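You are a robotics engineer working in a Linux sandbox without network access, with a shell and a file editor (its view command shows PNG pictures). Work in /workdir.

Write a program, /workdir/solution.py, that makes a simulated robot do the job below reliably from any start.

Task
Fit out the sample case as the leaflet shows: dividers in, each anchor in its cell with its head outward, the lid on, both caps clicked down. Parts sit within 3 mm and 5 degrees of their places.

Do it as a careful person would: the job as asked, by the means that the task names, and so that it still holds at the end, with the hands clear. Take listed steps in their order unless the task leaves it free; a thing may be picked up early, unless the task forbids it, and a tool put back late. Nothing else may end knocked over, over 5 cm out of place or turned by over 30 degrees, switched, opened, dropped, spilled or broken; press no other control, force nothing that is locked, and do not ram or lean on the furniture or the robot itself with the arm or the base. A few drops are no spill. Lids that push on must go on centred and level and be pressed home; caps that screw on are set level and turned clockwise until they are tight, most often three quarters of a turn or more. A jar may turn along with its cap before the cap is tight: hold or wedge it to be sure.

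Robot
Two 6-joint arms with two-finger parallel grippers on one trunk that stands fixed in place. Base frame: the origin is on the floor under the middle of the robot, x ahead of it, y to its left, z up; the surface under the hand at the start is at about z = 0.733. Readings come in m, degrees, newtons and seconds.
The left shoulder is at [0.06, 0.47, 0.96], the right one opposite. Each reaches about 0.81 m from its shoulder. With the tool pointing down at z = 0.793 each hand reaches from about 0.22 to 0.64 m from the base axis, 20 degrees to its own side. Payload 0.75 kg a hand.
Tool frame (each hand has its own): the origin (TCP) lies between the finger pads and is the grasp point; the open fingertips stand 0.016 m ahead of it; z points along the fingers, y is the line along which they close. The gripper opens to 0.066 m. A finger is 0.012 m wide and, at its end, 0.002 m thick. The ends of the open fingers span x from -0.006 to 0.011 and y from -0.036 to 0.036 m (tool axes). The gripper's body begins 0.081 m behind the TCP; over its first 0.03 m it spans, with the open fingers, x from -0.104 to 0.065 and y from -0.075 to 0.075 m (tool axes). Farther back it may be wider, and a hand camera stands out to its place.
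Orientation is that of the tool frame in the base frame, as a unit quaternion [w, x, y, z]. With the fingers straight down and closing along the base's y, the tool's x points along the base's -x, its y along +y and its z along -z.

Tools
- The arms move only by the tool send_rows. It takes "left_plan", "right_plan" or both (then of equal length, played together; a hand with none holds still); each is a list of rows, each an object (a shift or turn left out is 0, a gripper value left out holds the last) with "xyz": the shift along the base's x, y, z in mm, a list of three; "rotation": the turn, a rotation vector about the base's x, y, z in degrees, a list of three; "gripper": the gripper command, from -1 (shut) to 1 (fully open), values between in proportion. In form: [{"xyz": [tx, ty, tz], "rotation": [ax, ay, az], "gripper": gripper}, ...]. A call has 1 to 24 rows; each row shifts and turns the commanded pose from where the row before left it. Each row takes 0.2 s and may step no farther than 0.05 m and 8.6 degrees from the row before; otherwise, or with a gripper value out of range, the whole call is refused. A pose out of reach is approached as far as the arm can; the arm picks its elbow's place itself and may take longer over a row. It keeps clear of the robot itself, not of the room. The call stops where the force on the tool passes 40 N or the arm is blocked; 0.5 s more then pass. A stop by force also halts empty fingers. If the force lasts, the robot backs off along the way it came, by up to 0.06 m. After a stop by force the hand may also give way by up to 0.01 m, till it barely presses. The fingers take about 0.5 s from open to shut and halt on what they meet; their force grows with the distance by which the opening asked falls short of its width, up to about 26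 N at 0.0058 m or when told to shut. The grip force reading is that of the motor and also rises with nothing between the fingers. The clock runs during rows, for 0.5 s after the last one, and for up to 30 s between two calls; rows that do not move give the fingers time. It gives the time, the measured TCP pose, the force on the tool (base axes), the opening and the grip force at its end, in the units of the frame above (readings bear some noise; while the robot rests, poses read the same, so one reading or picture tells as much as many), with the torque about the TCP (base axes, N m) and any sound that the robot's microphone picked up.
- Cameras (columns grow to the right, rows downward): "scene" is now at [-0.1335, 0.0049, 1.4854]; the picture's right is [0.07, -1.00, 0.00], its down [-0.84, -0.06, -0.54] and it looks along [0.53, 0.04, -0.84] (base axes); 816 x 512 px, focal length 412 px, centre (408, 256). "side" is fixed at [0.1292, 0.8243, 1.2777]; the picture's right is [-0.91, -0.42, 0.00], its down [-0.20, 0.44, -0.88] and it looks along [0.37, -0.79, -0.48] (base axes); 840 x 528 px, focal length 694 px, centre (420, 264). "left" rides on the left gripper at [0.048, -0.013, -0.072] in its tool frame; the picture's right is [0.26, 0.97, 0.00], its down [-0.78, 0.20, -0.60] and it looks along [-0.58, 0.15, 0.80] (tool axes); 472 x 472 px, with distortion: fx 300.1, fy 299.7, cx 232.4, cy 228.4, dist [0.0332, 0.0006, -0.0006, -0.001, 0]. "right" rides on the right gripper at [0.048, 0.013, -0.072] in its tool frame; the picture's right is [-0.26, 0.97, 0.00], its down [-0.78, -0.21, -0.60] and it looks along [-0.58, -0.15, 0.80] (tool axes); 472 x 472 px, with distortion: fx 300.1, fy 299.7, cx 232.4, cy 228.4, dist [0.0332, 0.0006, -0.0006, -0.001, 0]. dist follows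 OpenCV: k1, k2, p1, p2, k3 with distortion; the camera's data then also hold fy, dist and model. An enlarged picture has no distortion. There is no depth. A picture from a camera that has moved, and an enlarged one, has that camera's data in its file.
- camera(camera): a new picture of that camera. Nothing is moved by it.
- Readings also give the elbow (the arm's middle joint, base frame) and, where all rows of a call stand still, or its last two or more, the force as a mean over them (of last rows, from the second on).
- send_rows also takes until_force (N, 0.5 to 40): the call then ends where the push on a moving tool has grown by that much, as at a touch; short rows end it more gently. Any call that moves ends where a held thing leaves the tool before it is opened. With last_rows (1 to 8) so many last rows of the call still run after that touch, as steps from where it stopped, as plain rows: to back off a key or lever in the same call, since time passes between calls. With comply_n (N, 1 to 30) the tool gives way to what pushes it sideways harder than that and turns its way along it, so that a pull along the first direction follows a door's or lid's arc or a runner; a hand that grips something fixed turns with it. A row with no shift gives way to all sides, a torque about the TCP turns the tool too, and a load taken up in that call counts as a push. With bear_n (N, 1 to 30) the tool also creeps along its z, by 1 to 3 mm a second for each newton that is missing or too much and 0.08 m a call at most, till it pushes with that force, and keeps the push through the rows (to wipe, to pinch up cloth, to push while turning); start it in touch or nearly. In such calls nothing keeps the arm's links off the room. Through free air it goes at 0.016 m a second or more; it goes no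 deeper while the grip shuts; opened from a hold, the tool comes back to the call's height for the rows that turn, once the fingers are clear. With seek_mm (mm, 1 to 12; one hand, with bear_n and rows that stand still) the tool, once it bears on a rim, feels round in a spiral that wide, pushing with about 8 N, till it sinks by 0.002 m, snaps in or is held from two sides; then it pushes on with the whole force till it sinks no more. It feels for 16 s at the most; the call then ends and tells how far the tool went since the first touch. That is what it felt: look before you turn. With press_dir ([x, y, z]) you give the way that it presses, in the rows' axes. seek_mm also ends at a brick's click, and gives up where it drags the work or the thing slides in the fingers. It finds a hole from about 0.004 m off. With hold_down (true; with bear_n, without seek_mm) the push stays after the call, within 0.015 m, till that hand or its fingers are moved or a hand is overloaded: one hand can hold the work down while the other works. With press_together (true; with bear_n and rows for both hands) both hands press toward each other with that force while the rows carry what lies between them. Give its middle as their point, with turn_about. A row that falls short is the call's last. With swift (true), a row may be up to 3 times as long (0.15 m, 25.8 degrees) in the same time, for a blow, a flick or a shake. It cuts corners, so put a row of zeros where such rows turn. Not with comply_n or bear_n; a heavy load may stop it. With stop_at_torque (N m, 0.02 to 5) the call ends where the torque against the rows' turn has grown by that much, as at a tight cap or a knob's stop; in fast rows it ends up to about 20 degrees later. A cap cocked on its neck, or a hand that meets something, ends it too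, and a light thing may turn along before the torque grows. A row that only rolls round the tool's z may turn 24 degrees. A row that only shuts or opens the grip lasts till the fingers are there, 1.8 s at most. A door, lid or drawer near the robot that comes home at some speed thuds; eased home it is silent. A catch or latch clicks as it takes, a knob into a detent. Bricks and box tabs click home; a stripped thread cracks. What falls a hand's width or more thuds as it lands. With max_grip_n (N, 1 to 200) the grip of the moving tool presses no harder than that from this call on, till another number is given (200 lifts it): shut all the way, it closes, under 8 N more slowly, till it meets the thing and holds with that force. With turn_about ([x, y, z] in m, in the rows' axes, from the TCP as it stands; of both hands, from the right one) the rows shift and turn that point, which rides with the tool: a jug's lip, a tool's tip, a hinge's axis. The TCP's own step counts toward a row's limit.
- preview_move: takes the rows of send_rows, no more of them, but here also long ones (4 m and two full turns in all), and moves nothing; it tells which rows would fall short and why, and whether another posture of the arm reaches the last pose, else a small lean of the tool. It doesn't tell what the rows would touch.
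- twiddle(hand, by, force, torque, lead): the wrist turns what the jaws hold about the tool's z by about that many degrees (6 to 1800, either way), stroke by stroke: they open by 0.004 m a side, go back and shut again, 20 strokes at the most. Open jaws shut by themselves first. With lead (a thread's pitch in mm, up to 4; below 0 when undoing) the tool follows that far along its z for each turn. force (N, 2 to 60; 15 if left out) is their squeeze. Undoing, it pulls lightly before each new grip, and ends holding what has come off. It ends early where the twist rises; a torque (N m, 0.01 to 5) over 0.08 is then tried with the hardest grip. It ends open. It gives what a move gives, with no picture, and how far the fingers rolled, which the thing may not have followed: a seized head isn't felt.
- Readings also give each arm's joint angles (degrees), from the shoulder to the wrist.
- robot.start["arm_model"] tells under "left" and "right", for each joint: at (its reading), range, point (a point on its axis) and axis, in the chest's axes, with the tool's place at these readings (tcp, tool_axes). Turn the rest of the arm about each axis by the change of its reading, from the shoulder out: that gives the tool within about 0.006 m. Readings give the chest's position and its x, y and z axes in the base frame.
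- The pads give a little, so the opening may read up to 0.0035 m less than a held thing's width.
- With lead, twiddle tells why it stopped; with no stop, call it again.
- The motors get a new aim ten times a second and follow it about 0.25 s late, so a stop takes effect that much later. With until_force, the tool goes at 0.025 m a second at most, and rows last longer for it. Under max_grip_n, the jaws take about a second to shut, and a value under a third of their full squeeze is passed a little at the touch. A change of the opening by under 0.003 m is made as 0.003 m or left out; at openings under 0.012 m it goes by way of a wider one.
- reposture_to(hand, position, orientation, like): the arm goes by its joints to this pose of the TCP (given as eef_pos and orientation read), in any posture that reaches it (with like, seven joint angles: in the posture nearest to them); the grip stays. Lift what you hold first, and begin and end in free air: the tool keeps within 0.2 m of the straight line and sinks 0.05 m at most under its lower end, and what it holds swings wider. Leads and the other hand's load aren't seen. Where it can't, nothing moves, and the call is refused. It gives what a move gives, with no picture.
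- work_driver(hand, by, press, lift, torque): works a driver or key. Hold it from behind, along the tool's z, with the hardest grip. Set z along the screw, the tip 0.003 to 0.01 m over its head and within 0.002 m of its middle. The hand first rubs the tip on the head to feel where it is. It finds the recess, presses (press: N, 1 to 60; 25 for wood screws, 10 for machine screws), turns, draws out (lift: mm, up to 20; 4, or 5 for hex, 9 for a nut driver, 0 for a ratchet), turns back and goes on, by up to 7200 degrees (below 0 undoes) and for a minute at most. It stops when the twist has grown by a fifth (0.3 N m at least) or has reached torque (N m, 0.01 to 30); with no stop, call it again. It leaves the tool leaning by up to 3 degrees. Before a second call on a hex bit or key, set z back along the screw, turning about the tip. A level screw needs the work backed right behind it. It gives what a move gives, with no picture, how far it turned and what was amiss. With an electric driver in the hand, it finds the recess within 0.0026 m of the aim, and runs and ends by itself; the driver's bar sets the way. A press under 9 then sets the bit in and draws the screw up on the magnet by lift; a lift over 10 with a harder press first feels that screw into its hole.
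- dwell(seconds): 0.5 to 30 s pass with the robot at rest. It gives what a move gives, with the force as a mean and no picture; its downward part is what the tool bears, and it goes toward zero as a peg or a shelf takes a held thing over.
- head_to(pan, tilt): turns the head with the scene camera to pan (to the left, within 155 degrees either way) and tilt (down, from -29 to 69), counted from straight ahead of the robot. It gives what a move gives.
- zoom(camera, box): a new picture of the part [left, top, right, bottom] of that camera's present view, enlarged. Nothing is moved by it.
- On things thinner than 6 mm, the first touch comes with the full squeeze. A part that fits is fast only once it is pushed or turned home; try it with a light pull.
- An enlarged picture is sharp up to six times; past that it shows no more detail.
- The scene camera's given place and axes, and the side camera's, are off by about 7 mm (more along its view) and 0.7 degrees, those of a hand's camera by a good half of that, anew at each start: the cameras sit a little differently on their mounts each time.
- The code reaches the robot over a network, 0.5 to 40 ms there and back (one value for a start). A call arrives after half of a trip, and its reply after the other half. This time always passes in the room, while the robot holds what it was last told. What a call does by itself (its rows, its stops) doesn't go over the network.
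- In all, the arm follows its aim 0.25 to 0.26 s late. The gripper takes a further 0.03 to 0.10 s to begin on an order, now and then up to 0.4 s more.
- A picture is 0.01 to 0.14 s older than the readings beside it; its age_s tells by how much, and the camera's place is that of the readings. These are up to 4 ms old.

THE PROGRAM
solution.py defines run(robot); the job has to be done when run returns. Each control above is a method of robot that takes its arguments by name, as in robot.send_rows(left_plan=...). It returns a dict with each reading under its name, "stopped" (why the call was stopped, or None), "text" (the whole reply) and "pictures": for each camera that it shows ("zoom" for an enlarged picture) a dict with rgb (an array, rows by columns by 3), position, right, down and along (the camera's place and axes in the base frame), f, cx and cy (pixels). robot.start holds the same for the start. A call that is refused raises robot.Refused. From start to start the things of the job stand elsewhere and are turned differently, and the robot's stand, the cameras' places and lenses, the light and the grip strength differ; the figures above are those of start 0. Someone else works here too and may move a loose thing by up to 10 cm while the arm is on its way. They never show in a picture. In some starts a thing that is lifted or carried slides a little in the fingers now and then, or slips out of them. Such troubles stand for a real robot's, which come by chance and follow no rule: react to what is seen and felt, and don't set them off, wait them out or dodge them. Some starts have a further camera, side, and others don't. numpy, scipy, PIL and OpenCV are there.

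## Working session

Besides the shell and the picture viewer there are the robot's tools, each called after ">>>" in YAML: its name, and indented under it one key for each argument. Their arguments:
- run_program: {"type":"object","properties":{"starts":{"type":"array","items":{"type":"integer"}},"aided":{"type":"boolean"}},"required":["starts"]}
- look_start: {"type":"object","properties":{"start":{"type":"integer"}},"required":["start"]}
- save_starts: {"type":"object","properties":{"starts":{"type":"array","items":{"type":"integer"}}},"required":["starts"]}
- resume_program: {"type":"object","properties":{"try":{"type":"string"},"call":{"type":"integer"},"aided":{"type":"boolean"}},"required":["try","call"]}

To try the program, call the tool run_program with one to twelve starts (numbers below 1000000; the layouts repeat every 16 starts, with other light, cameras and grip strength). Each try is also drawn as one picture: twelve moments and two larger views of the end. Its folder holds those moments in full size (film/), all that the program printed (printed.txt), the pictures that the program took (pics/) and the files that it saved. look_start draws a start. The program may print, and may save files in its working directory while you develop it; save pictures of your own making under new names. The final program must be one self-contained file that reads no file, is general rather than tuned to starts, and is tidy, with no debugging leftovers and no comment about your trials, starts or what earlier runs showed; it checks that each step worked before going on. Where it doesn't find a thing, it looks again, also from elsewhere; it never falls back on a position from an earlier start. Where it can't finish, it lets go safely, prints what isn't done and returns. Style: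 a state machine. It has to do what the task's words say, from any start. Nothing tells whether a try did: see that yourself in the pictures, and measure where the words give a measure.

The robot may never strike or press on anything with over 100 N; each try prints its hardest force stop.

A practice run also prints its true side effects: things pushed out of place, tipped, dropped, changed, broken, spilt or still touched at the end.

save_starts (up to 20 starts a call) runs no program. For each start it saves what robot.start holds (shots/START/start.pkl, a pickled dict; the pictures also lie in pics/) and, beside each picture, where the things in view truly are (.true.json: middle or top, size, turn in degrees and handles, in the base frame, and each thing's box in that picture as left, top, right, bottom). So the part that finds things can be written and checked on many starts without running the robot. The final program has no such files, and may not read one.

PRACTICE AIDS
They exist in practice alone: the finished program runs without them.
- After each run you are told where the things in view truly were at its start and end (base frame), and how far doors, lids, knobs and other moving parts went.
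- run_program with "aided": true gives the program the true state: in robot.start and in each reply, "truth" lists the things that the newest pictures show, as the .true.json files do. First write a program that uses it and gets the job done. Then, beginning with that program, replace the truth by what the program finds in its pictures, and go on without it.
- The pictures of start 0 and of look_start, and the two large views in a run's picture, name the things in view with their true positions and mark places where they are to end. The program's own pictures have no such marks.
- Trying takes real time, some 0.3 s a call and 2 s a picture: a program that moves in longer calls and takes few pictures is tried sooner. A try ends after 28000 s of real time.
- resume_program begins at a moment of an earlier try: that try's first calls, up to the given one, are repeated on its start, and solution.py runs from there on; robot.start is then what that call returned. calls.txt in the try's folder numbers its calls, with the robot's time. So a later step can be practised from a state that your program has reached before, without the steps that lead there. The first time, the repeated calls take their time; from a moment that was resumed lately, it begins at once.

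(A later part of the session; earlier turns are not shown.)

```bash
cd /workdir && cat src/88_work.py
```

```text
# ------------------------------------------------------------------------------------------- handling

FINGERTIPS = np.array([[5.4, -10, FINGERTIP], [5.4, 10, FINGERTIP]])
DROP_HEIGHT = 11.0  # the least height of an anchor over its seat at which upright fingers have room to open
ROLLING_RATIO = 1.7  # the way of a fingertip on an anchor's sleeve for each mm that the anchor rolls


class Worker:
    """Carries out plans, and looks before and after each step."""

    def __init__(self, bench, planner):
        self.bench, self.planner, self.arms = bench, planner, bench.arms

    def park(self, arm):
        if norm(difference(arm.park_pose(), arm.hand.pose)[:3]) > 70:
            arm.go(*self.planner.route(arm, arm.park_pose()), gap=None if arm.held else FULL_GAP, pace=32)

    def travel(self, arm, goal, gap=None):
        """Takes a hand through free air to a pose, with the other arm out of the way."""
        for other in self.arms:
            if other is not arm:
                self.park(other)
        goal = arm.within_reach(goal)
        up, *across = self.planner.route(arm, goal)
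        arm.go(up)
        arm.go(*across, goal, gap=gap)

    def inspect(self):
        arm, pose = self.planner.viewpoint()
        self.travel(arm, pose, FULL_GAP)
        self.bench.inspect(closely=True)

    def line_up(self, arm, part, goal, points, tolerance):
        """Looks and moves by turns until points of the hand's frame are where goal() wants them."""
        for attempt in range(7):
            self.bench.look(arm, part)
            if arm.is_at(goal(), points(), np.array(tolerance) * (1 + attempt / 8)):
                return
            if arm.chain.strain(goal()) > 1.5:
                raise Setback(f"the {arm.side} arm can't take the pose for the {part.name}")
            arm.settle(goal(), points(), np.array(tolerance) * 0.8)
        raise Setback(f"the {arm.side} hand does not come to rest at the {part.name}")

    def close_in(self, plan, height, tolerance):
        """Lines an empty hand up at a height over its grasp."""
        self.line_up(plan.arm, plan.part, lambda: raised(plan.part.world() @ plan.grasp.pose, height),
                     lambda: FINGERTIPS, tolerance)

    def approach(self, plan):
        self.travel(plan.arm, raised(plan.part.world() @ plan.grasp.pose, 32), plan.grasp.gap)
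        self.close_in(plan, 24, (2.5, 12))

    def grip(self, plan):
        arm, part = plan.arm, plan.part
        self.approach(plan)
        arm.settle(part.world() @ plan.grasp.pose, FINGERTIPS, (1.0, 0.8))
        self.close_in(plan, 0, (1.3, 1.0))
        arm.set_gap(0)
        if not arm.feels(plan.grasp.width):
            raise Setback(f"the {arm.side} hand has not got hold of the {part.name}")

    def carry(self, plan, height):
        """Takes a part, unless the hand has it already, and brings it to a height over its target."""
        if not plan.arm.held:
            self.grip(plan)
            plan.arm.hold(plan)
            plan.arm.rise(25)
        plan.arm.plan = plan
        self.travel(plan.arm, self.aim(plan, height))

    def aim(self, plan, height):
        """The pose of the hand in which the part that it holds is at a height over its target."""
        target = self.bench.case.world() @ plan.target if plan.final else plan.target
        return raised(plan.part.hand_for(target, inverse(plan.part.world()) @ plan.arm.hand.pose, plan.final), height)

    def hover(self, plan, height, tolerance):
        arm, part = plan.arm, plan.part
        self.line_up(arm, part, lambda: self.aim(plan, height),
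                     lambda: apply(inverse(arm.hand.pose) @ part.world(), part.ends()), tolerance)

    def miss(self, plan):
        """How far the ends of a held part are from their places in its seat."""
        ends = plan.part.ends()
        return apply(plan.part.world(), ends) - apply(self.bench.case.world() @ plan.target, ends)

    def sink(self, plan, *heights):
        """Lowers the held part gently, and looks how far its higher end is then over its seat."""
        plan.arm.go(*[self.aim(plan, height) for height in heights], pace=2.5, free=False)
        self.bench.look(plan.arm, plan.part)
        return self.miss(plan)[:, 2].max()

    def thread(self, plan):
        """Lowers the held part into its grooves or onto its pins. Where it catches, it is lifted and tried again."""
        arm, entry = plan.arm, plan.part.entry
        for _ in range(8):
            self.hover(plan, entry + 4, (1.3, 2.5))
            if self.sink(plan, entry + 2, entry - 5) < entry - 0.9 and self.sink(plan, entry - 11) < entry - 4:
                if self.sink(plan, -1) > 1.5:
                    arm.press(5)
                    self.bench.look(arm, plan.part)
                if self.miss(plan)[:, 2].max() < 6:
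                    return
            arm.go(raised(arm.hand.pose, 7), pace=4, free=False)
        raise Setback(f"the {plan.part.name} does not go in")

    def let_go(self, plan, gap):
        """Opens the hand, takes the part to lie at its target, and rises."""
        arm, part = plan.arm, plan.part
        arm.set_gap(gap)
        arm.plan, part.pose, part.parent = None, plan.target, self.bench.case if plan.final else None
        arm.rise(30)

    def set_aside(self, plan):
        self.carry(plan, 16)
        self.hover(plan, 12, (6, 10))
        plan.arm.go(self.aim(plan, -1), pace=5, free=False)
        self.let_go(plan, plan.grasp.gap)
        self.bench.look(plan.arm, plan.part)

    def seat(self, plan):
        arm, part = plan.arm, plan.part
        self.carry(plan, part.entry + 12)
        if isinstance(part, Anchor):
            self.hover(plan, part.entry + 6, (2, 12))
            self.hover(plan, DROP_HEIGHT * (1 + abs(plan.grasp.pose[2, 0])), (0.9, 1.2))
        else:
            self.thread(plan)
        self.let_go(plan, arm.gap + part.slack)
        self.bench.look(arm, part)

    def roll_to_centre(self, plan):
        """Rolls an anchor to the middle of its cell under the shut fingertips."""
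        arm, anchor = plan.arm, plan.part
        self.approach(plan)
        self.close_in(plan, 6, (1.0, 1.5))
        across = self.bench.case.world()[:3, 1]
        aim = shift(*across * anchor.off_centre()[1] * (ROLLING_RATIO - 1) / 2) @ anchor.world() @ plan.grasp.pose
        arm.go(raised(aim, 3), pace=3, free=False)
        for depth in (2.5, 3, 4, 5, 6):
            start, aim = aim, shift(*-across * np.clip(anchor.off_centre()[1] * 1.4, -4, 4)) @ aim
            if abs((inverse(self.bench.case.world() @ plan.target) @ aim @ PINCH)[1, 3]) > 6:
                break
            arm.go(raised(start, -depth), raised(aim, -depth), pace=1.2, free=False)
            self.bench.look(arm, anchor)
            if abs(anchor.off_centre()[1]) < 0.8:
                break
        arm.go(raised(arm.hand.pose, 4), pace=0.3, free=False)
        arm.rise(21)
        self.bench.look(arm, anchor)

    def click_down(self, plan):
        """Presses on a cap with the shut fingertips, harder each time, until it clicks."""
        arm, cap, clicks = plan.arm, plan.part, plan.arm.link.clicks
        self.approach(plan)
        self.close_in(plan, 6, (1.2, 2))
        arm.go(raised(cap.world() @ plan.grasp.pose, -2), pace=2.5, free=False)
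        for force in (14, 22, 29):
            if arm.link.clicks == clicks:
                arm.press(force)
        arm.rise(30)
        self.bench.look(arm, cap)

    def slide_case(self, plan):
        arm, case = plan.arm, plan.part
        self.grip(plan)
        hold, lag = inverse(case.world()) @ arm.hand.pose, np.zeros(6)
        for pose in plan.target[1:] + plan.target[-1:]:
            aim, before = moved(pose, lag), arm.hand.pose
            arm.go(aim @ hold, pace=6, free=False)
            case.pose = flat(arm.hand.pose @ inverse(before) @ case.pose)
            self.bench.follow(case, self.bench.close_up(case.corners(35)))
            lag = difference(aim, case.pose)
            if np.abs(lag / spread(25, 25, 1, 1, 1, 8)).max() > 1:
                break
        arm.go(arm.hand.pose, free=False)
        arm.set_gap(plan.grasp.gap)
        arm.rise(45)
        self.bench.look(arm, case)

    def withdraw(self, arm):
        """Frees a hand after a setback and lifts it. It keeps what it holds, unless that is in its seat already."""
        plan = arm.plan
        if plan and not arm.feels(plan.grasp.width):
            plan.part.place(plan.part.world())
            plan.part.found, arm.plan = False, None
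        elif plan and plan.final and np.all(np.abs(self.miss(plan)) < [4, 4, 6]):
            self.let_go(plan, arm.gap + plan.part.slack)
        if not arm.held and arm.pinches():
            arm.set_gap(min(arm.gap + 5, FULL_GAP))
        if arm.hand.pose[2, 3] < 90:
            arm.rise(35)
            arm.drive.gain = FIRST_GAIN

    def put_down(self, arm):
        """Lays what a hand still holds on a free spot of the table."""
        part = arm.held
        plan = next(self.planner.plans(part, self.planner.free_places(part, []), False), None)
        if plan:
            self.carry(plan, 16)
            arm.go(self.aim(plan, -1), pace=5, free=False)
            self.let_go(plan, plan.grasp.gap)
```

```bash
cd /workdir && cat src/90_job.py && cat src/80_bench.py
```

```text
# ------------------------------------------------------------------------------------------------ job

TRIES = 8  # for each step with each part
TOLERANCE = 3.0  # how far a part may end from its place
CENTRED = 2.0  # how far an anchor may lie from the middle of its cell without being rolled back

# Poses for the left hand, mirrored for the right one: x, y, z, the camera's side and the lean in degrees.
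CALIBRATION_VIEWS = [(480, 380, 150, 90, 20), (380, 200, 140, 180, 10), (400, 120, 140, -120, 10)]
SEARCH_VIEWS = [(330, 400, 150, 0, 0), (330, 240, 150, 0, 0), (330, 70, 150, 0, 0), (480, 150, 170, 100, 20),
                (520, 380, 190, 180, 15), (450, 330, 190, -90, 10)]


def hand_poses(arm, views):
    return [shift(x, arm.sign * y, z) @ downward(arm.sign * yaw * DEG, lean * DEG) for x, y, z, yaw, lean in views]


class Stuck(Exception):
    """A step has been tried too often."""


class Job:
    """The state machine. Each state is a method that does its step and gives the next state, or None at the end."""

    def __init__(self, robot):
        self.link = Link(robot)
        self.arms = [Arm(self.link, side) for side in ("left", "right")]
        self.bench = Bench(self.link, self.arms)
        self.planner = Planner(self.bench)
        self.worker = Worker(self.bench, self.planner)
        self.part, self.tries, self.clicked = self.bench.case, collections.Counter(), set()

    def run(self):
        state = self.get_ready
        while state:
            try:
                state = state()
            except Setback as setback:
                print(f"Setback: {setback}.")
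                state = self.recover
            except Stuck as stuck:
                print(f"Giving up: {stuck}.")
                state = self.give_up

    def attempt(self, step, limit=TRIES):
        self.tries[step, self.part] += 1
        if self.tries[step, self.part] > limit:
            raise Stuck(f"could not {step} the {self.part.name}")

    @contextlib.contextmanager
    def listening(self):
        """Notes whether the part at hand clicks home meanwhile."""
        clicks = self.link.clicks
        try:
            yield
        finally:
            if self.link.clicks > clicks:
                self.clicked.add(self.part)

    def undone(self):
        return [part for part in self.bench.kit if not part.seated() or isinstance(part, Cap) and part not in self.clicked]

    def strays(self, limit):
        """The anchors that have rolled farther than that from their places, and are worth another try."""
        return [anchor for anchor in self.bench.anchors
                if anchor.seated() and abs(anchor.off_centre()[1]) > limit and self.tries["centre", anchor] < TRIES]

    def get_ready(self):
        for arm in self.arms:
            arm.go(arm.park_pose(), gap=FULL_GAP)
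        return self.survey

    def survey(self):
        for arm in self.arms:
            self.worker.park(arm)
        self.bench.survey()
        if not all(arm.calibrated for arm in self.arms):
            return self.calibrate
        unseen = [part for part in (self.bench.case, *self.bench.kit) if not part.known() and not isinstance(part, Cap)]
        if unseen and not (self.bench.case.found and self.tries["find", unseen[0]]):
            self.part = unseen[0]
            return self.search
        return self.place_case

    def calibrate(self):
        """Shows each hand's camera the table from a few poses, which tells how the arm truly moves."""
        for arm in (arm for arm in self.arms if not arm.calibrated):
            for number, pose in enumerate(hand_poses(arm, CALIBRATION_VIEWS + SEARCH_VIEWS[3:])):
                self.worker.travel(arm, pose, 30)
                if number == 0:
                    arm.find_camera()
                with contextlib.suppress(Setback):
                    self.bench.look(arm)
                arm.calibrated = len(arm.calibration.sightings) >= len(CALIBRATION_VIEWS)
                if arm.calibrated:
                    break
            else:
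                raise Setback(f"the {arm.side} camera does not see what it should")
        return self.survey

    def search(self):
        """Looks for a part with the hands' cameras, into the corners that the head's camera can't see."""
        self.attempt("find", 4)
        if self.part.parent is self.bench.case and self.bench.case.found:
            self.worker.inspect()
        for arm in self.planner.free_arms():
            for pose in hand_poses(arm, SEARCH_VIEWS):
                if not self.part.known():
                    self.worker.travel(arm, pose, FULL_GAP)
                    self.bench.search(arm)
        return self.place_case if self.part.known() else self.survey

    def place_case(self):
        """Slides the case to where both arms reach all of it, after clearing its way."""
        if self.tries["slide", self.bench.case] >= TRIES or all(anchor.seated() for anchor in self.bench.anchors):
            return self.choose
        way, in_the_way = self.planner.case_way()
        if len(way) == 1:
            return self.choose
        self.part = in_the_way[0] if in_the_way else self.bench.case
        if in_the_way:
            self.attempt("set aside")
            self.worker.set_aside(self.planner.aside_plan(self.part, way))
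            return self.place_case if len(in_the_way) > 1 else self.survey
        self.attempt("slide")
        self.worker.slide_case(self.planner.case_plan(way))
        return self.survey

    def choose(self):
        """Picks the next step of the leaflet."""
        if not self.undone():
            return self.finish
        self.part = self.undone()[0]
        if not self.part.known():
            return self.search
        if isinstance(self.part, Anchor) and not self.bench.label_seen:
            raise Setback("the case's label is not in sight")
        if self.part is self.bench.lid and len(self.planner.free_arms()) == 2:
            return self.check_anchors
        return self.click if self.part.seated() else self.fit_part

    def fit_part(self):
        """Puts a part into its seat, or else to a spot from which that can be done."""
        plan = self.planner.seat_plan(self.part)
        if plan and (plan.arm.plan or plan).final:
            self.attempt("seat")
            with self.listening():
                self.worker.seat(plan)
        else:
            self.attempt("set aside")
            self.worker.set_aside(self.planner.aside_plan(self.part, [self.bench.case.pose]))
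        return self.check_lid if self.part is self.bench.lid and self.part.seated() else self.choose

    def check_anchors(self):
        """Looks at everything that the lid will cover, and rolls stray anchors to the middles of their cells."""
        self.worker.inspect()
        if self.undone()[0] is not self.bench.lid:
            return self.survey
        strays = self.strays(CENTRED)
        for self.part in strays:
            self.attempt("centre")
            self.worker.roll_to_centre(self.planner.touch_plan(self.part))
        return self.choose if strays else self.fit_part

    def check_lid(self):
        """Takes the lid off again if putting it on has set an anchor rolling."""
        self.worker.inspect()
        if self.strays(TOLERANCE) and self.part.known() and self.tries["take off", self.part] < 2:
            self.attempt("take off")
            self.worker.set_aside(self.planner.aside_plan(self.part, [self.bench.case.pose]))
        return self.choose

    def click(self):
        self.attempt("click down", 3)
        with self.listening():
            self.worker.click_down(self.planner.touch_plan(self.part))
        return self.choose

    def finish(self):
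        self.worker.inspect()
        for arm in self.arms:
            self.worker.park(arm)
        return self.survey if self.undone() else None

    def recover(self):
        self.attempt("get past the setbacks with", 2 * TRIES)
        for arm in self.arms:
            self.worker.withdraw(arm)
        return self.survey

    def give_up(self):
        for arm in self.arms:
            with contextlib.suppress(Setback):
                self.worker.withdraw(arm)
                if arm.held:
                    self.worker.put_down(arm)
                self.worker.park(arm)
        print("Not done: " + ", ".join(part.name for part in self.undone()) + ".")


def run(robot):
    Job(robot).run()
# ---------------------------------------------------------------------------------------------- bench

TILES = [box((x, x + 390), (y, y + 440), (0, 40)) for x in (150, 500) for y in (-640, -220, 200)]
HAND_PLAY = spread(2, 2, 2, 0.6, 0.6, 0.6)
SLIPS = [spread(x=x, ry=angle) for x in (0, -11, 11) for angle in (0, -7, 7, -15, 15, -25, 25)][1:]
SEEN = 0.5  # the share of its outline by which a thing counts as seen


class Bench:
    """Knows where the things on the table are, and keeps that up to date by looking."""

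    def __init__(self, link, arms):
        self.link, self.arms = link, arms
        self.leaflet, self.case = Leaflet("leaflet", leaflet_shape()), Case("case", case_shape())
        self.rack, self.lid = Rack("rack", rack_shape()), Lid("lid", lid_shape())
        self.dividers = [Divider(self.rack, slot) for slot in range(5)]
        self.anchors = [Anchor(metal, head) for metal in CELL_X for head in CELL_Y]
        self.caps = [Cap(f"{which} cap", cap_shape()) for which in ("first", "second")]
        self.kit = [*self.dividers, *self.anchors, self.lid, *self.caps]
        self.parts = [self.leaflet, self.case, self.rack, *self.kit]
        self.table, self.levelled, self.label_seen = None, False, False
        self.link.act("head_to", pan=0, tilt=52)
        picture = self.link.picture("scene")
        self.camera = Camera("scene", picture, raised(given_pose(picture), -USUAL_TABLE_HEIGHT))
        self.platform = Body("platform", platform_shape(), inverse(given_pose(picture)), self.camera)
        View(self.camera, picture)

    def found(self):
        return [part for part in self.parts if part.known()]

    def scenery(self):
        return [part for part in self.found() if all(part is not arm.held for arm in self.arms)]

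    def group(self, part):
        """A part and what lies in it."""
        return [other for other in self.parts if other is part or other.found and other.parent is part]

    def free_seats(self, part):
        return [seat for seat in part.seats
                if not any(type(other) is type(part) and other.sits_in(seat) for other in self.kit if other is not part)]

    def bodies(self):
        return self.found() + [self.platform] + [body for arm in self.arms for body in arm.bodies]

    def close_up(self, points):
        return View(self.camera, self.link.picture("scene", self.camera.box_around(points)))

    def case_views(self, arms):
        """Close-ups of the case by the head's camera and by those of parked arms."""
        views = [self.close_up(self.case.corners(35))]
        self.follow(self.case, views[0])
        for arm in arms:
            arm.update()
            view = arm.view(apply(self.case.world(), box((-135, 135), (-100, 100), (0, 70))))
            if self.locate_hand(arm, view, 600) or self.locate_hand(arm, view, 600, lost=True):
                views.append(view)
        return views

    # Finding things

    def survey(self):
        """Looks over the whole table with the head's camera."""
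        overview = Overview([self.close_up(tile) for tile in TILES], self.table)
        self.confirm([part for part in self.scenery() if part.parent is None], overview.views)
        if not self.case.found:
            self.find(self.case, overview)
        if self.case.found and all(arm.calibrated for arm in self.arms):
            self.inspect()
        self.find_missing(overview)

    def confirm(self, parts, views):
        """Forgets the things that should be in sight and are not."""
        fits = [Fit(views, self.group(part), self.bodies(), {part: part.play * 4}, 4) for part in parts]
        for part, fit in zip(parts, fits):
            if len(fit.misfits()) > 20 and fit.share() < SEEN:
                fit.undo()
                part.found = False

    def inspect(self, closely=False):
        """Looks into the case from three sides: at its label, at what should be there, and for what has gone missing.

        Only when a hand looks in closely are things forgotten that don't show.
        """
        views = self.case_views(self.arms)
        hands = {view.camera.parent: HAND_PLAY for view in views[1:]}
        Fit(views, self.scenery(), self.bodies(), {self.case: self.case.play, **hands}, 3)
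        if not any(anchor.seated() for anchor in self.anchors):
            self.read_label(views)
        for part in self.kit:
            if part.found and part.parent is self.case:
                fit = self.refit_in_case(part, views)
                part.found = not closely or len(fit.misfits()) < 20 or fit.share() > SEEN
        for part in self.kit:
            if not part.found:
                self.find_in_case(part, views)

    def read_label(self, views):
        """Turns the case's frame, if need be, so that the label is on its -y wall."""
        votes = 0
        for side, view in itertools.product((-1, 1), views):
            spots = apply(self.case.world(), box(range(-50, 51, 4), [side * CASE_Y], (12, 15, 22, 25)))
            local = apply(inverse(view.camera.world()), spots)
            pixels = view.pixels(local)
            seen = view.contains(pixels, 2) & (np.abs(view.cast(pixels, self.bodies())[0] - local[:, 2]) < 1)
            facing = side * unit((inverse(self.case.world()) @ view.camera.world())[:3, 3] - [0, side * CASE_Y, 0])[1]
            if seen.sum() > 30 and facing > 0.2:
                red = view.tints(view.sample(pixels[None, seen]))[0, :, :2].sum(axis=1) > 0.5
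                votes += side * facing * np.clip(red.mean() / 0.25 - 1, -1, 2)
        self.label_seen = self.label_seen or abs(votes) > 0.1
        if votes > 0.1:
            for part in self.parts:
                if part.parent is self.case:
                    part.pose = HALF_TURN @ part.pose
            self.case.pose = self.case.pose @ HALF_TURN

    def find_in_case(self, part, views):
        results = [(0.6, part.pose, part.parent, False)]
        for seat in self.free_seats(part):
            part.pose, part.parent, part.found = seat, self.case, True
            fit = self.refit_in_case(part, views)
            results.append((fit.share() * (fit.matches() > 25), part.pose, self.case, True))
        _, part.pose, part.parent, part.found = max(results, key=first)

    def refit_in_case(self, part, views):
        """Fits a part that is in the case. It is taken to rest at its seat's height unless it shows to be stuck higher."""
        last = part.pose
        if not part.seated():
            part.pose = min(part.seats, key=lambda seat: norm(part.miss(seat)))
        fit = self.refit(part, part, views, part.play * 6, [], part.strays)
        resting, part.pose = part.pose, last
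        perched = self.refit(part, part, views, spread(3, 3, 4, 3, 3, 2), [], part.perches if fit.share() < 0.6 else [])
        if not part.seated() and perched.share() > max(SEEN, fit.share() + 0.1):
            return perched
        part.pose = resting
        return fit

    def find_missing(self, overview):
        for part in (self.case, self.rack, self.lid, self.leaflet):
            if not part.found:
                self.find(part, overview)
        if not self.levelled:
            self.level(overview)
        racked = [divider for divider in self.dividers if divider.parent is self.rack and self.rack.found]
        for divider in racked:
            divider.found = True
        self.confirm(racked, overview.views)
        for metal in CELL_X:
            self.find_anchors([a for a in self.anchors if a.metal == metal and not a.found], overview)
        for cap in self.caps:
            if not cap.found:
                self.find(cap, overview)

    def level(self, overview):
        """Corrects the head camera's height and tilt so that the big things lie flat on the table."""
        free = {part: spread(20, 20, rz=2) if part.parent is None else spread(2, 0.3) for part in self.found()}
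        for reach in (6, 3):
            Fit(overview.views, [part for part in self.found() if part is not self.leaflet], self.bodies(),
                {**free, self.camera: spread(3, 3, 15, 1, 1, 1)}, reach)
        overview.layers.clear()
        self.table = overview.table = overview.find_table()
        self.levelled = True

    def try_poses(self, part, poses, views):
        """Fits a part that is not found yet from some poses. Gives the best share of its outline seen, and that pose."""
        targets, free = self.group(part), {part: spread(8, 8, rz=6)}
        if not self.levelled:
            free[self.camera] = spread(0, 0, 15)
        reaches, results = (25, 12, 4) if part.shape.high[1] > 50 else (12, 4), []
        for pose in poses:
            part.place(pose)
            fits = [Fit(views, targets, self.bodies() + targets, free, reach) for reach in reaches]
            pose, sight, eye = part.pose, part.middle() - self.camera.pose[:3, 3], self.camera.pose[2, 3]
            fits[0].undo()
            parallax = sight[:2] / sight[2] * (eye - self.camera.pose[2, 3])
            results.append((fits[-1].share(), shift(*parallax) @ pose))
        return max(results, key=first)

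    def find(self, part, overview):
        """Seeks a part by its own colours, and then as anything that covers as much of the table."""
        plan = [apply(inverse(part.world()), member.corners()) * [1, 1, 0] for member in self.group(part)]
        spots = (spot for pattern in (part.pattern, [(ANY_COLOUR, plan)])
                 for spot, _ in overview.search(pattern, part.height, self.bodies(), 3, part.turns))
        best = SEEN, part.pose, part.parent, False
        for spot in spots:
            share, pose = self.try_poses(part, [spot @ lie for lie in part.lies], overview.views)
            if part is self.rack:
                share, pose = self.try_poses(part, [pose @ shift(y=k * RACK_PITCH) for k in (-1, 0, 1)], overview.views)
            best = max(best, (share, pose, None, True), key=first)
            if share > 0.7:
                break
        _, part.pose, part.parent, part.found = best
        self.label_seen &= part is not self.case or any(anchor.seated() for anchor in self.anchors)

    def find_anchors(self, anchors, overview):
        """Finds anchors of one metal, and tells them apart by their outlines."""
        if not anchors:
            return
        spots = overview.search(anchors[0].pattern, Anchor.height, self.bodies(), len(anchors) + 1, Anchor.turns)
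        results = []
        for spot, _ in spots:
            views = overview.views
            if views[0].camera is self.camera:
                views = [self.close_up(apply(spot, patch(60, 20)))]
            results.append([self.try_poses(anchor, [spot @ lie for lie in anchor.lies], views) for anchor in anchors])
        shares = np.array([[share for share, _ in row] for row in results]).reshape(-1, len(anchors))
        for row, column in zip(*linear_sum_assignment(-np.maximum(shares, 0.6))):
            anchors[column].pose, anchors[column].found = results[row][column][1], shares[row, column] > 0.6

    # Looking from a hand

    def locate_hand(self, arm, view, depth=200, lost=False):
        """Fits a hand's pose to what its camera sees at about that depth. Tells whether it fitted."""
        doubt, predicted = arm.calibration.doubt(arm.drive.joints()) + lost * np.diag(3 * HAND_PLAY) ** 2, arm.hand.pose
        deviations = np.repeat([np.sqrt(np.trace(doubt[k:k + 3, k:k + 3]) / 3) for k in (0, 3)], 3)
        reach = min(25.0, 2.5 * (deviations[0] + depth * deviations[3]))
        guesses = np.random.default_rng(0).multivariate_normal(np.zeros(6), 2 * doubt, 24 if deviations[0] > 4 else 0)
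        results = []
        for guess in [np.zeros(6), *guesses]:
            arm.hand.pose = moved(predicted, guess)
            for distance in (reach, 8) if reach > 8 else (reach,):
                fit = Fit([view], self.scenery(), self.bodies(), {arm.hand: deviations}, distance)
            results.append((fit.share(), arm.hand.pose))
            if fit.share() > 0.7:
                break
        share, pose = max(results, key=first)
        arm.hand.pose = pose if share > 0.4 else predicted
        return share > 0.4

    def refit(self, part, frame, views, play, guesses, far_guesses=()):
        """Fits a part by moving a frame, from where that is and from guesses around it. Gives the best fit."""
        start, results = frame.pose, []
        for guess, enough in [(g, 0.93) for g in (spread(), *guesses)] + [(g, 0.7) for g in far_guesses]:
            if results and max(results, key=first)[0] > enough:
                break
            frame.pose = start
            frame.nudge(guess)
            for reach in (5, 3):
                fit = Fit(views, [part], self.bodies(), {frame: play}, reach)
            results.append((fit.share() - 0.01 * bool(results), frame.pose, fit))
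        _, frame.pose, fit = max(results, key=first)
        return fit

    def follow(self, part, view):
        """Refits a thing that may have shifted a little on the table, in a view of the head's camera."""
        before, results = part.pose, []
        for reach in (3, 12, 25):
            part.pose = before
            Fit([view], [part], self.bodies(), {part: spread(reach, reach, rz=reach / 3)}, reach)
            fit = Fit([view], [part], self.bodies(), {part: spread(1, 1, rz=0.3)}, 3)
            if len(fit.misfits()) < 20 or fit.share() > 0.72:
                return
            results.append((fit.share(), part.pose))
        share, part.pose = max(results, key=first)
        if share < SEEN:
            part.pose = before
            raise Setback(f"the {part.name} is not where it was")

    def look(self, arm, part=None):
        """Measures the hand, the part that it holds or is about to take, and what lies around them."""
        around = arm.hand.pose[:3, 3] if part is None else part.middle()
        at_case = part is not None and norm(around - self.case.middle()) < 170
        views = [arm.view()] + (self.case_views([other for other in self.arms if other is not arm]) if at_case else
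                                [self.close_up(apply(shift(*around[:2], 30), patch(130, 200)))])
        free = {other: other.play for other in self.scenery()}
        free.update({view.camera.parent: HAND_PLAY for view in views if view.camera is not self.camera})
        if not self.locate_hand(arm, views[0]) and part is None:
            raise Setback(f"the {arm.side} camera does not see what it should")
        if part is not None:
            if part is arm.held:
                fit = self.refit(part, arm.grip, views, spread(3, 0.4, 3, 1, 4, 0.5), SLIDES, SLIPS)
                free[arm.grip] = spread(1, 0.3, 1, 0.5, 1, 0.3)
            elif part.parent is self.case:
                fit = self.refit_in_case(part, views)
            else:
                fit = self.refit(part, part, views, part.play * 6, part.strays)
            if fit.share() < 0.4:
                raise Setback(f"the {part.name} is not where it was")
        fit = Fit(views, self.found(), self.bodies(), free, 3)
        for each in self.arms:
            if each.hand in free:
                each.seen_at(fit.covariance(each.hand) if fit.share(camera=each.camera) > 0.4 else None)
        return fit

    def search(self, arm):
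        """Looks for missing things with the camera of a hand."""
        view = arm.view()
        self.locate_hand(arm, view)
        overview = Overview([view])
        self.table = overview.table = overview.table | self.table
        self.find_missing(overview)
```

```bash
cd /workdir && cat src/20_models.py && cat tmp/common.py && cat dev.py && cat ed.py && cat ev.sh
```

```text
# --------------------------------------------------------------------------------------------- models

TABLE, WOOD, FELT, RED, WHITE, BLACK, GOLD, SILVER, BRASS, RACK, PAPER, UNKNOWN = range(12)

CASE_X, CASE_Y, WALL = 117.5, 96.5, 8.0
FLOOR, RIM = 6.0, 36.0
PIN_X, PIN_TOP = 126.5, 49.7
CROSS_HALF, LONG_HALF, DIVIDER_HEIGHT = 91.0, 112.0, 29.0
GROOVES = (-54.0, -18.0, 18.0, 54.0)
RACK_PITCH, RACK_FLOOR = 26.0, 9.0
LID_X, LID_Y, LID_FRAME, LID_HEIGHT, LID_PANE = 135.5, 96.5, 8.0, 4.2, 3.5
HANDLE_X, HANDLE_Y, HANDLE_TOP = 5.9, 30.0, 22.7
CAP_RADIUS, CAP_HEIGHT = 10.0, 17.7
SLEEVE_RADIUS, WASHER_RADIUS = 7.0, 12.0
FINGERTIP, FULL_GAP = 16.0, 66.0
USUAL_TABLE_HEIGHT = 733.0

# The leaflet's plan, seen from the labelled side: x to the right, y to the back.
CELL_X = {GOLD: -55.5, SILVER: 55.5}
CELL_Y = {"eye": 72.0, "hook": 36.0, "dome": 0.0, "stud": -36.0, "countersunk": -72.0}
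METAL_NAME = {GOLD: "gold", SILVER: "silver"}
WASHER_AT = {"eye": 10.4, "hook": 10.4, "dome": 27.0, "stud": 31.0, "countersunk": 47.0}


class Shape:
    """A union of convex pieces, each given as (colour, corner points)."""

    def __init__(self, pieces):
        points, planes, edges, first_plane, middles = [], [], [], [], []
        for number, (_, corners) in enumerate(pieces):
            hull = ConvexHull(corners)
            _, first, face = np.unique(hull.equations.round(4) + 0.0, axis=0, return_index=True,
                                       return_inverse=True)
            face = face.ravel() + len(planes)
            for here, corner in itertools.product(range(len(face)), range(3)):
                there = hull.neighbors[here, corner]
                if here < there and face[here] != face[there]:
                    ends = np.delete(hull.simplices[here], corner) + len(points)
                    edges.append([*ends, face[here], face[there], number])
            first_plane.append(len(planes))
            planes.extend(hull.equations[first])
            points.extend(corners)
            middles.append(np.mean(corners, axis=0))
        self.points, self.planes, self.edges = np.array(points, float), np.array(planes), np.array(edges)
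        self.first_plane, self.middles = np.array(first_plane), np.array(middles)
        self.colours = np.array([colour for colour, _ in pieces])
        self.pieces = [np.array(corners, float) for _, corners in pieces]
        self.low, self.high = self.points.min(axis=0), self.points.max(axis=0)

    def hit(self, origin, rays):
        """How far along each ray the shape is met (inf if it isn't), and the colour there."""
        depth, colour = np.full(len(rays), np.inf), np.zeros(len(rays), int)
        rays = np.where(np.abs(rays) < 1e-9, 1e-9, rays)
        a, b = (self.low - origin) / rays, (self.high - origin) / rays
        near = np.flatnonzero(np.minimum(a, b).max(axis=1) <= np.maximum(a, b).min(axis=1))
        if len(near):
            rate = (rays[near] @ self.planes[:, :3].T + 1e-12).astype(np.float32)
            reach = -(self.planes[:, :3] @ origin + self.planes[:, 3]).astype(np.float32) / rate
            enter = np.maximum.reduceat(np.where(rate < 0, reach, -np.inf), self.first_plane, axis=1)
            leave = np.minimum.reduceat(np.where(rate > 0, reach, np.inf), self.first_plane, axis=1)
            enter[(enter > leave) | (enter < 1.0)] = np.inf
            depth[near], colour[near] = enter.min(axis=1), self.colours[enter.argmin(axis=1)]
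        return depth, colour

    def distance(self, points, limit):
        """About how near the nearest of the points comes to the shape, if that is under the limit."""
        points = points[np.all((points > self.low - limit) & (points < self.high + limit), axis=1)]
        heights = points @ self.planes[:, :3].T + self.planes[:, 3]
        return np.maximum.reduceat(heights, self.first_plane, axis=1).min(initial=limit)

    def wireframe(self, spacing):
        """Points along the edges."""
        return np.vstack([np.linspace(a, b, int(norm(b - a) / spacing) + 2) for a, b in self.points[self.edges[:, :2]]])


class Body(Frame):
    """A thing with a shape, and perhaps with a pane, the shape of a part that can be seen through."""

    pane = None

    def __init__(self, name, shape, pose=None, parent=None):
        super().__init__(pose, parent)
        self.name, self.shape = name, shape


def box(xs, ys, zs):
    return np.array(list(itertools.product(xs, ys, zs)), float)


def lathe(profile, axis, sides=20):
    """A solid of revolution about x (axis 0) or z (axis 2), from (height, radius) pairs."""
    angles = np.arange(sides) * 2 * np.pi / sides
    grow = 2 / (1 + np.cos(np.pi / sides)) if sides > 6 else 1.0
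    rings = [[h, grow * r * np.cos(a), grow * r * np.sin(a)] for h, r in profile for a in angles]
    return np.roll(rings, axis, axis=1)


def plate(outline):
    return np.array([[x, y, z] for x, z in outline for y in (-1.5, 1.5)], float)


def case_shape():
    inner_x, inner_y, heights = CASE_X - WALL, CASE_Y - WALL, (FLOOR, RIM)
    pieces = [(WOOD, box((-CASE_X, CASE_X), (-CASE_Y, CASE_Y), (0, FLOOR - 0.1))),
              (FELT, box((-inner_x - 3, inner_x + 3), (-inner_y - 3, inner_y + 3), (1, FLOOR)))]
    stops = (-inner_y - 5,) + GROOVES + (inner_y + 5,)
    for s in (-1, 1):
        pieces += [(WOOD, box((-CASE_X, CASE_X), (s * (inner_y + 3), s * CASE_Y), heights)),
                   (WOOD, box((s * (inner_x + 3), s * CASE_X), (-CASE_Y, CASE_Y), heights)),
                   (WOOD, box((s * CASE_X, s * (PIN_X + 9)), (-12, 12), (0, RIM))),
                   (BRASS, lathe([(RIM, 4), (PIN_TOP - 1.5, 4), (PIN_TOP, 2.5)], 2) + [s * PIN_X, 0, 0])]
        pieces += [(WOOD, box((t * 1.9, t * inner_x), (s * inner_y, s * (inner_y + 3)), heights))
                   for t in (-1, 1)]
        pieces += [(WOOD, box((s * inner_x, s * (inner_x + 3)), (a + 1.9, b - 1.9), heights))
                   for a, b in zip(stops, stops[1:])]
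    return Shape(pieces)


def divider_shape(colour, half, slots, slots_up):
    """A divider along x, with the middle of its lower edge at the origin."""
    top, middle = DIVIDER_HEIGHT, DIVIDER_HEIGHT / 2
    outlines = [[(-half, middle), (-half, 1.5), (1.5 - half, 0), (half - 1.5, 0), (half, 1.5), (half, middle)]]
    stops = (-half - 1.9,) + slots + (half + 1.9,)
    for a, b in zip(stops, stops[1:]):
        a, b = a + 1.9, b - 1.9
        outlines.append([(a, middle), (a, top - 2.5), (a + 1.5, top), (b - 1.5, top), (b, top - 2.5), (b, middle)])
    return Shape([(colour, plate([(x, z if slots_up else top - z) for x, z in outline])) for outline in outlines])


def rack_shape():
    """The rack's slots run along x; the cross divider's slot lies at its -y end."""
    pieces = [(RACK, box((-75, 75), (-64, 64), (0, RACK_FLOOR)))]
    stops = [-66] + [RACK_PITCH * i for i in range(-2, 3)] + [66]
    for x, (a, b) in itertools.product((-60, 60), zip(stops, stops[1:])):
        pieces.append((RACK, box((x - 10, x + 10), (a + 2, b - 2), (RACK_FLOOR, RACK_FLOOR + 9))))
    return Shape(pieces)


def lid_shape():
    pieces = [(BLACK, box((-HANDLE_X, HANDLE_X), (-HANDLE_Y, HANDLE_Y), (LID_PANE, HANDLE_TOP)))]
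    for s in (-1, 1):
        pieces.append((RED, box((-LID_X, LID_X), (s * (LID_Y - LID_FRAME), s * LID_Y), (0, LID_HEIGHT))))
        pieces += [(RED, box((s * (LID_X - LID_FRAME), s * LID_X), (t * 14, t * LID_Y), (0, LID_HEIGHT)))
                   for t in (-1, 1)]
    return Shape(pieces)


def cap_shape():
    return Shape([(BLACK, lathe([(0, CAP_RADIUS), (CAP_HEIGHT - 2.5, CAP_RADIUS), (CAP_HEIGHT, 7)], 2, 32))])


def anchor_shape(metal, head):
    """An anchor along x, with its middle at the origin and its head toward +x."""
    at, tail = WASHER_AT[head], -49.5 if head in ("eye", "hook") else -49.0
    solids = [lathe([(tail, SLEEVE_RADIUS), (tail + 12, 5.5)], 0),
              lathe([(tail + 12, SLEEVE_RADIUS), (at, SLEEVE_RADIUS)], 0)]
    if head == "countersunk":
        solids.append(lathe([(at - 6, SLEEVE_RADIUS), (at, WASHER_RADIUS), (at + 2, WASHER_RADIUS)], 0))
    else:
        solids += [lathe([(at, WASHER_RADIUS), (at + 2.2, WASHER_RADIUS)], 0),
                   lathe([(at + 2.2, 9.0), (at + 10, 9.0)], 0, 12)]
    if head == "stud":
        solids.append(lathe([(41, 4.7), (47.5, 4.7), (49, 3.5)], 0, 12))
    elif head == "dome":
        solids.append(lathe([(37, 8), (41, 8), (44, 7.4), (46.6, 5.7), (48.4, 3.1), (49, 0.8)], 0, 12))
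    elif head != "countersunk":
        solids.append(lathe([(20, 3.5), (25, 3.5)], 0, 8))
        section = lathe([(0, 3.3)], 0, 10) + [0, -10.5, 0]
        angles = np.linspace(-60, 170, 11) if head == "hook" else np.linspace(0, 360, 16)
        rings = [apply(shift(x=34.7) @ turn(z=(a + 90) * DEG), section) for a in angles]
        solids += [np.vstack(pair) for pair in zip(rings, rings[1:])]
    return Shape([(metal, solid) for solid in solids])


def lying_anchor(head, roll):
    """The pose of an anchor that rests on its tail and its washer, over the spot under its middle. roll: degrees."""
    slope = (WASHER_RADIUS - SLEEVE_RADIUS) / (WASHER_AT[head] + 49)
    return shift(z=SLEEVE_RADIUS + 49 * slope) @ turn(y=-np.arctan(slope)) @ turn(x=roll * DEG)


def finger_shape(side, colour, margin=0.0):
    """A finger in the tool's axes, with the inner edge of its tip at y = 0."""
    sections = [(-margin, 0.5, 10.4, 0.0, 2.0), (52, -18.3, 20.8, 5.2, 24.6)]
    if margin:
        sections += [(62, -31, 26, 6.0, 31), (80, -31, 26, 7.5, 31)]
    return Shape([(colour, np.vstack([box((x0 - margin, x1 + margin), (side * (y0 - margin), side * (y1 + margin)),
                                          [FINGERTIP - h]) for h, x0, x1, y0, y1 in sections]))])


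def palm_shape():
    return Shape([(UNKNOWN, box((-22, 22), (-78, 78), (-95, -66))),
                  (UNKNOWN, box((-38, 38), (-30, 30), (-225, -90))),
                  (UNKNOWN, box((-118, -30), (-24, 24), (-132, -86))),
                  (UNKNOWN, box((22, 66), (-24, 24), (-115, -69)))])


def forearm_shape():
    """From the wrist, at the origin, along x to the elbow."""
    return Shape([(UNKNOWN, box((-30, 320), (-40, 40), (-35, 35)))])


def platform_shape():
    """The plate on which the arms stand, in the base frame."""
    return Shape([(UNKNOWN, box((-60, 178), (-640, 640), (790, 833)))])


def leaflet_shape():
    """The board leans toward +x. Only its lower part is seen against the table."""
    return Shape([(colour, apply(turn(y=32 * DEG), box((0, 4), (-212, 212), heights)))
                  for colour, heights in ((PAPER, (0, 110)), (UNKNOWN, (110, 304)))])



def _look(s,f,arm,part=None):
    say('look',arm.side[0],part.name if part else '',*['%.2f'%v for v in [f.share(p,c) for p in (None,part) for c in (arm.camera,s.camera,s.arms[arm is s.arms[0]].camera)]],'dh',(difference(arm.hand.pose,s._h)/U).round(1),*(('grip',(difference(arm.grip.pose,PINCH)/U).round(1)) if arm.held else ())); overlay(f,'')
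hook(Bench,'look',after=_look,before=lambda s,arm,part=None:setattr(s,'_h',arm.hand.pose))
hook(Arm,'go',after=lambda s,r,*g,**k:say('  go',g[-1][:3,3].round(0),'miss',(difference(s.hand.pose,g[-1])/U).round(1)))
hook(Arm,'set_gap',after=lambda s,r,g:say('  gap',round(g,1),'->',round(s.gap,1),s.drive.reading('finger_force')))
hook(Arm,'press',after=lambda s,r,g:say('  pressed',g,r,s.hand.pose[:3,3],[(np.array(l[2][s.side+'_eef_pos'])*1000).round(1).tolist() for l in RB.log[-3:]],RB.log[-3][2][s.side+'_force']))
hook(Worker,'sink',after=lambda s,r,p,*h:say('  sink',h,s.miss(p).round(1).ravel()))
def true_of(part):
    if not RB.truth: return
    C=tpose(RB.truth['wooden sample case']); C[2,3]=RB.truth['wooden sample case']['foot_top_z'][0]*1000
    T=RB.whites if 'long' in part.name else [RB.truth.get({'cross divider':'red cross divider'}.get(part.name,part.name))]
    if T[0] is None: return
    me=apply(inverse(B.case.world()),part.middle()); L=min((inverse(C)@tpose(t) for t in T),key=lambda L:norm(L[:3,3]-me))
    return min(((L[:3,3]-apply(s,(part.shape.low+part.shape.high)/2)).round(1) for s in part.seats),key=norm)
def seen_of(p): return min((p.miss(s) for s in p.seats),key=norm).round(1).ravel() if p.parent is B.case and p.found else None
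hook(Worker,'seat',after=lambda s,r,p:say('SEATED',p.part.name,seen_of(p.part),'true',true_of(p.part),'roll %.0f'%(roll_of(p.part.world())/DEG)),before=lambda s,p:say('SEAT',p.part.name,p.arm.side,(np.arcsin((p.part.world()@p.grasp.pose)[2,:2])/DEG).round(),'roll %.0f'%(roll_of(p.part.world())/DEG)))
hook(Worker,'set_aside',before=lambda s,p:say('ASIDE',p.part.name,p.arm.side,p.part.middle().round(),(np.arcsin((p.part.world()@p.grasp.pose)[2,:2])/DEG).round(),p.target[:3,3].round(),'roll %.0f'%(roll_of(p.part.world())/DEG)),after=lambda s,r,p:say('LAID',p.part.name,(difference(inverse(p.target)@p.part.world(),np.eye(4))/U).round(1)))
hook(Worker,'slide_case',before=lambda s,p:say('SLIDE',p.arm.side,p.grasp.pose[:3,3].round(),len(p.target),[(*t[:2,3].round().tolist(),round(yaw_of(t)/DEG)) for t in (p.target[0],p.target[-1])]))
hook(Worker,'roll_to_centre',before=lambda s,p:setattr(s,'_o',(p.part.off_centre().round(1),true_of(p.part))),after=lambda s,r,p:say('ROLLED',p.part.name,p.arm.side,p.grasp.gap,*s._o,'->',Anchor.off_centre(p.part).round(1),true_of(p.part)))
hook(Worker,'click_down',after=lambda s,r,p:say('CLICKED',p.part.name,p.arm.side,r,seen_of(p.part)))
hook(Bench,'survey',before=lambda s:snap(s,'survey'),after=lambda s,r:say('SURVEY missing',[p.name for p in s.parts if not p.known()],'case',s.case.pose[:2,3].round(),round(yaw_of(s.case.pose)/DEG),s.label_seen,RB.truth.get('wooden sample case',{}).get('yaw')))
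def _insp(s,r,**k):
    A=[a for a in s.anchors if a.seated()]
    if A: say('INSPECT x',np.array([a.off_centre()[0] for a in A]).round(1),'y',np.array([a.off_centre()[1] for a in A]).round(1),'not seated',[p.name for p in s.kit if not p.seated()][:4],*[seen_of(p) for p in s.kit[-3:] if p.parent is s.case])
    if A and RB.truth: say('   TRUE x',np.array([true_of(a)[0] for a in A]),'y',np.array([true_of(a)[1] for a in A]))
hook(Bench,'inspect',before=lambda s,**k:snap(s,'inspect'),after=_insp)
hook(Bench,'search',before=lambda s,a:snap(s,'search',a.side),after=lambda s,r,a:say('SEARCH',a.side,'missing',[p.name for p in s.parts if not p.known()]))
def _init(s,r,rb):
    global B,P,W,J
    J,B,P,W=s,s.bench,s.planner,s.worker
hook(Job,'__init__',after=_init)
hook(Job,'run',after=lambda s,r:say('RESULT undone',[p.name for p in s.undone()]))

# ------------------------------------------------------------------------------- development only
import pickle as _pk, time as _time, traceback as _tb, sys as _sys
np.set_printoptions(precision=2, suppress=True, linewidth=220)
U = spread(1, 1, 1, 1, 1, 1)
class Log:
    def __init__(s, robot):
        s.r = robot; s.log = [('start', {}, s.strip(robot.start))]; s.start = robot.start; s.Refused = robot.Refused; s.last = robot.start; s.tag = ''; s.truth = {}; s.note(robot.start)
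    def note(s, r):
        T = r.get('truth') or []
        for t in T:
            if 'white' not in t['name']: s.truth[t['name']] = t
        s.whites = [t for t in T if 'white' in t['name']] or getattr(s, 'whites', [])
    def strip(s, r):
        o = {k: v for k, v in r.items() if k != 'pictures'}
        o['pictures'] = {c: {**{k: v for k, v in p.items() if k != 'rgb'}, 'shape': p['rgb'].shape} for c, p in r.get('pictures', {}).items()}
        return o
    def __getattr__(s, n):
        def f(**k):
            t = _time.time()
            r = getattr(s.r, n)(**k)
            o = s.strip(r); o['wall'] = _time.time() - t; o['tag'] = s.tag
            s.log.append((n, k, o))
            if 'left_eef_pos' in r: s.last = r
            if r.get('pictures'): s.note(r)
            for l in r['text'].split('\n'):
                if 'sound' in l.lower() or 'heard' in l.lower(): say('   SOUND', l)
            if r.get('stopped'): say('   STOPPED', r['stopped'])
            return r
        return f
    def save(s): _pk.dump(s.log, open('log.pkl', 'wb'))
def say(*a): print('%4d %4.0f' % (len(RB.log) - 1, RB.last['time']), *a)
def overlay(fit, name):
    ims = []
    for view in dict.fromkeys(o.view for o in fit.outlines):
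        im = np.uint8(np.clip(view.rgb[..., ::-1] * 1.25, 0, 255)).copy()
        for o in fit.outlines:
            if o.view is view:
                for p, m in zip(view.project(apply(o.body.world(), o.points)), o.misfit):
                    cv2.circle(im, (int(p[0] * 8), int(p[1] * 8)), 6, (0, 255, 0) if abs(m) < 1.5 else (255, 0, 255), -1, cv2.LINE_AA, 3)
        ims.append(cv2.copyMakeBorder(im, 0, 512 - len(im), 0, 0, cv2.BORDER_CONSTANT))
    if ims: cv2.imwrite('o%04d%s.jpg' % (len(RB.log) - 1, name), np.hstack(ims), [cv2.IMWRITE_JPEG_QUALITY, 80])
def tpose(t): return shift(*np.array(t['centre']) * 1000) @ turn(z=t['yaw'] * DEG)
def hook(cls, name, after=None, before=None):
    real = getattr(cls, name)
    def f(self, *a, **k):
        if before: before(self, *a, **k)
        r = real(self, *a, **k)
        if after: after(self, r, *a, **k)
        return r
    setattr(cls, name, f)
def compare(bench):
    if not RB.truth: return
    P = [(a, RB.truth[a.name]) for a in bench.anchors if a.found and a.name in RB.truth]
    A = np.array([a.world()[:2, 3] for a, t in P]) @ [1, 1j]; B = np.array([t['centre'][:2] for a, t in P]) @ [1000, 1000j]
    r = np.sum((A - A.mean()) * np.conj(B - B.mean())); r /= abs(r)
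    say('vs truth: mm', np.abs(A - A.mean() - (B - B.mean()) * r).round(1), 'deg', np.array([wrap(yaw_of(a.world()) - np.angle(r) - t['yaw'] * DEG) / DEG for a, t in P]).round(0))
_real_run = globals().get('run')
def run(robot):
    global RB
    RB = Log(robot); t = _time.time(); c = _time.process_time()
    try: (globals().get('main') or _real_run)(RB)
    except Exception: print('CRASH'); _tb.print_exc(file=_sys.stdout)
    say('END wall %.0f cpu %.0f' % (_time.time() - t, _time.process_time() - c))
    RB.save(); print('\n' * 3 + ' ' * 2500)
def frames_of(b):
    F = {p.name: p for p in b.parts}; F['scene'] = b.camera; F['platform'] = b.platform
    for a in b.arms: F.update({a.side + k: getattr(a, k) for k in ('hand', 'forearm', 'camera', 'grip')}); F.update({a.side + 'f%d' % i: f for i, f in enumerate(a.fingers)})
    return F
def snap(b, *what):
    F = frames_of(b); N = {id(f): n for n, f in F.items()}
    RB.log[-1][2].setdefault('snap', []).append(dict(what=what, frames={n: (f.pose, N.get(id(f.parent)), getattr(f, 'found', None), getattr(f, 'table_tint', None)) for n, f in F.items()},
        arms={a.side: (a.calibration.errors, a.calibration.covariance, a.correction, N.get(id(a.held))) for a in b.arms}, table=b.table))
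hook(Bench, 'look', before=lambda s, arm, part=None, *a, **k: snap(s, 'look', arm.side, part and part.name, a, k))
def sub(p,*pairs):
    import glob
    if p.isdigit(): p=glob.glob('/workdir/src/%s_*.py'%p)[0]
    s=open(p).read()
    for a,b in zip(pairs[::2],pairs[1::2]):
        if isinstance(a,tuple):
            i=s.index(a[0]); j=s.index(a[1],i+1) if a[1] else len(s); s=s[:i]+b+s[j:]
        else:
            assert s.count(a)>=1,('NOT FOUND',a)
            s=s.replace(a,b)
    open(p,'w').write(s)
#!/bin/bash
# ev.sh RUN [pattern]: event lines of all starts
for d in /workdir/runs/$1*; do echo "== $(basename $d)"; grep -E "${2:-Setback|Giving|Not done|CRASH|Error|RESULT|STOPPED|END}" $d/printed.txt | cut -c1-${3:-190}; done
```

```bash
cd /workdir && cat tmp/t22.py && ./py tmp/t22.py 025_start123 1360 1376 | cut -c1-330
```

```text
import pickle,sys,numpy as np
np.set_printoptions(precision=1,suppress=True,linewidth=220)
log=pickle.load(open(f'runs/{sys.argv[1]}/log.pkl','rb'))
a,b=int(sys.argv[2]),int(sys.argv[3])
for i in range(a,b+1):
    n,k,o=log[i]
    if n=='send_rows':
        s='left' if 'left_plan' in k else 'right'; P=k[s+'_plan']
        X=np.array([r.get('xyz',[0,0,0]) for r in P]); R=np.array([r.get('rotation',[0,0,0]) for r in P])
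        print(i,'%.1f'%o['time'],s[0],len(P),'cmd',X.sum(0),R.sum(0),'1st',X[0],[r['gripper'] for r in P if 'gripper' in r],'->',np.array(o[s+'_eef_pos'])*1000,'F',o[s+'_force'],'gap',o[s+'_finger_gap'],o['stopped'] and o['stopped'][:60])
    else:
        T={x['name']:x for x in o.get('truth') or []}
        if k.get('camera')=='scene': print(i,n,[(T[x]['centre'],T[x]['yaw'],T[x].get('tilt'),T[x]['foot_top_z']) for x in ['wooden sample case']+sys.argv[4:] if x in T])
1360 zoom [([0.376, 0.044, 0.764], -90.0, 0, [0.739, 0.789])]
1362 2037.6 r 7 cmd [ 0.2  0.1 -8.7] [0.3 0.2 0. ] 1st [ 0.1 -0.1 -0.1] [] -> [378.8 -78.6 816.3] F [0.2, 1.7, 5.1] gap 0.0 None
1363 2039.8 r 8 cmd [ -5.3  -5.9 -14.1] [-2.2  0.8  0.7] 1st [-0.2  1.7  3.6] [] -> [379. -79. 816.] F [-4.9, -5.1, 17.7] gap 0.0 None
1364 2041.3 r 5 cmd [ 7.3 10.7 25.9] [ 2.8 -1.9 -0.5] 1st [2.5 3.3 8.1] [] -> [378.8 -79.  816.3] F [-3.6, -4.3, -0.4] gap 0.0 None
1365 2042.3 r 2 cmd [0. 0. 0.] [0. 0. 0.] 1st [0. 0. 0.] [] -> [378.8 -79.  816.3] F [-4.0, -6.0, -0.7] gap 0.0 None
1366 2045.0 r 11 cmd [-10.5 -15.4 -35.7] [-4.3  2.7  0.4] 1st [-2.3 -3.5 -8.3] [] -> [379.8 -79.8 815.8] F [-0.2, 0.7, 21.5] gap 0.0 None
1367 2046.8 r 6 cmd [ 9.7 13.8 32.6] [ 3.5 -2.5 -0.5] 1st [2.6 3.4 7.9] [] -> [378.5 -79.5 816.4] F [-1.4, -0.9, 0.7] gap 0.0 None
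1368 2047.7 r 2 cmd [0.8 1.2 3.1] [ 0.3 -0.2 -0. ] 1st [0.8 1.2 3.1] [] -> [378.1 -79.7 816.6] F [-6.4, -6.5, -0.8] gap 0.0 None
1369 2051.1 r 14 cmd [-13.9 -19.4 -43.8] [-5.1  3.5  0.6] 1st [-3.  -3.8 -8. ] [] -> [378.5 -79.8 815.2] F [-1.7, -0.9, 26.0] gap 0.0 None
1370 2053.2 r 8 cmd [13.2 18.7 44. ] [ 4.7 -3.3 -0.6] 1st [2.7 3.5 7.8] [] -> [377.9 -80.1 816.3] F [0.9, 1.6, -1.8] gap 0.0 None
1371 2054.2 r 2 cmd [0. 0. 0.] [0. 0. 0.] 1st [0. 0. 0.] [] -> [377.9 -80.1 816.3] F [1.1, 2.4, -2.2] gap 0.0 None
1372 2056.1 r 7 cmd [ 1.3  1.4 38.1] [ 0.4 -0.6  0.4] 1st [ 2.1  2.3 10.9] [] -> [378.6 -79.6 846.2] F [0.7, 1.1, -6.3] gap 0.0 None
1374 zoom [([0.373, 0.044, 0.764], -89.0, 0, [0.739, 0.789])]
1376 2064.9 r 21 cmd [ -94.6 -444.9  181. ] [-0.8 -1.8 12.3] 1st [-1.3 -1.9 -8.4] [1.0] -> [ 287.7 -518.1 1042.4] F [-2.3, 2.1, -5.8] gap 0.0658 None
```

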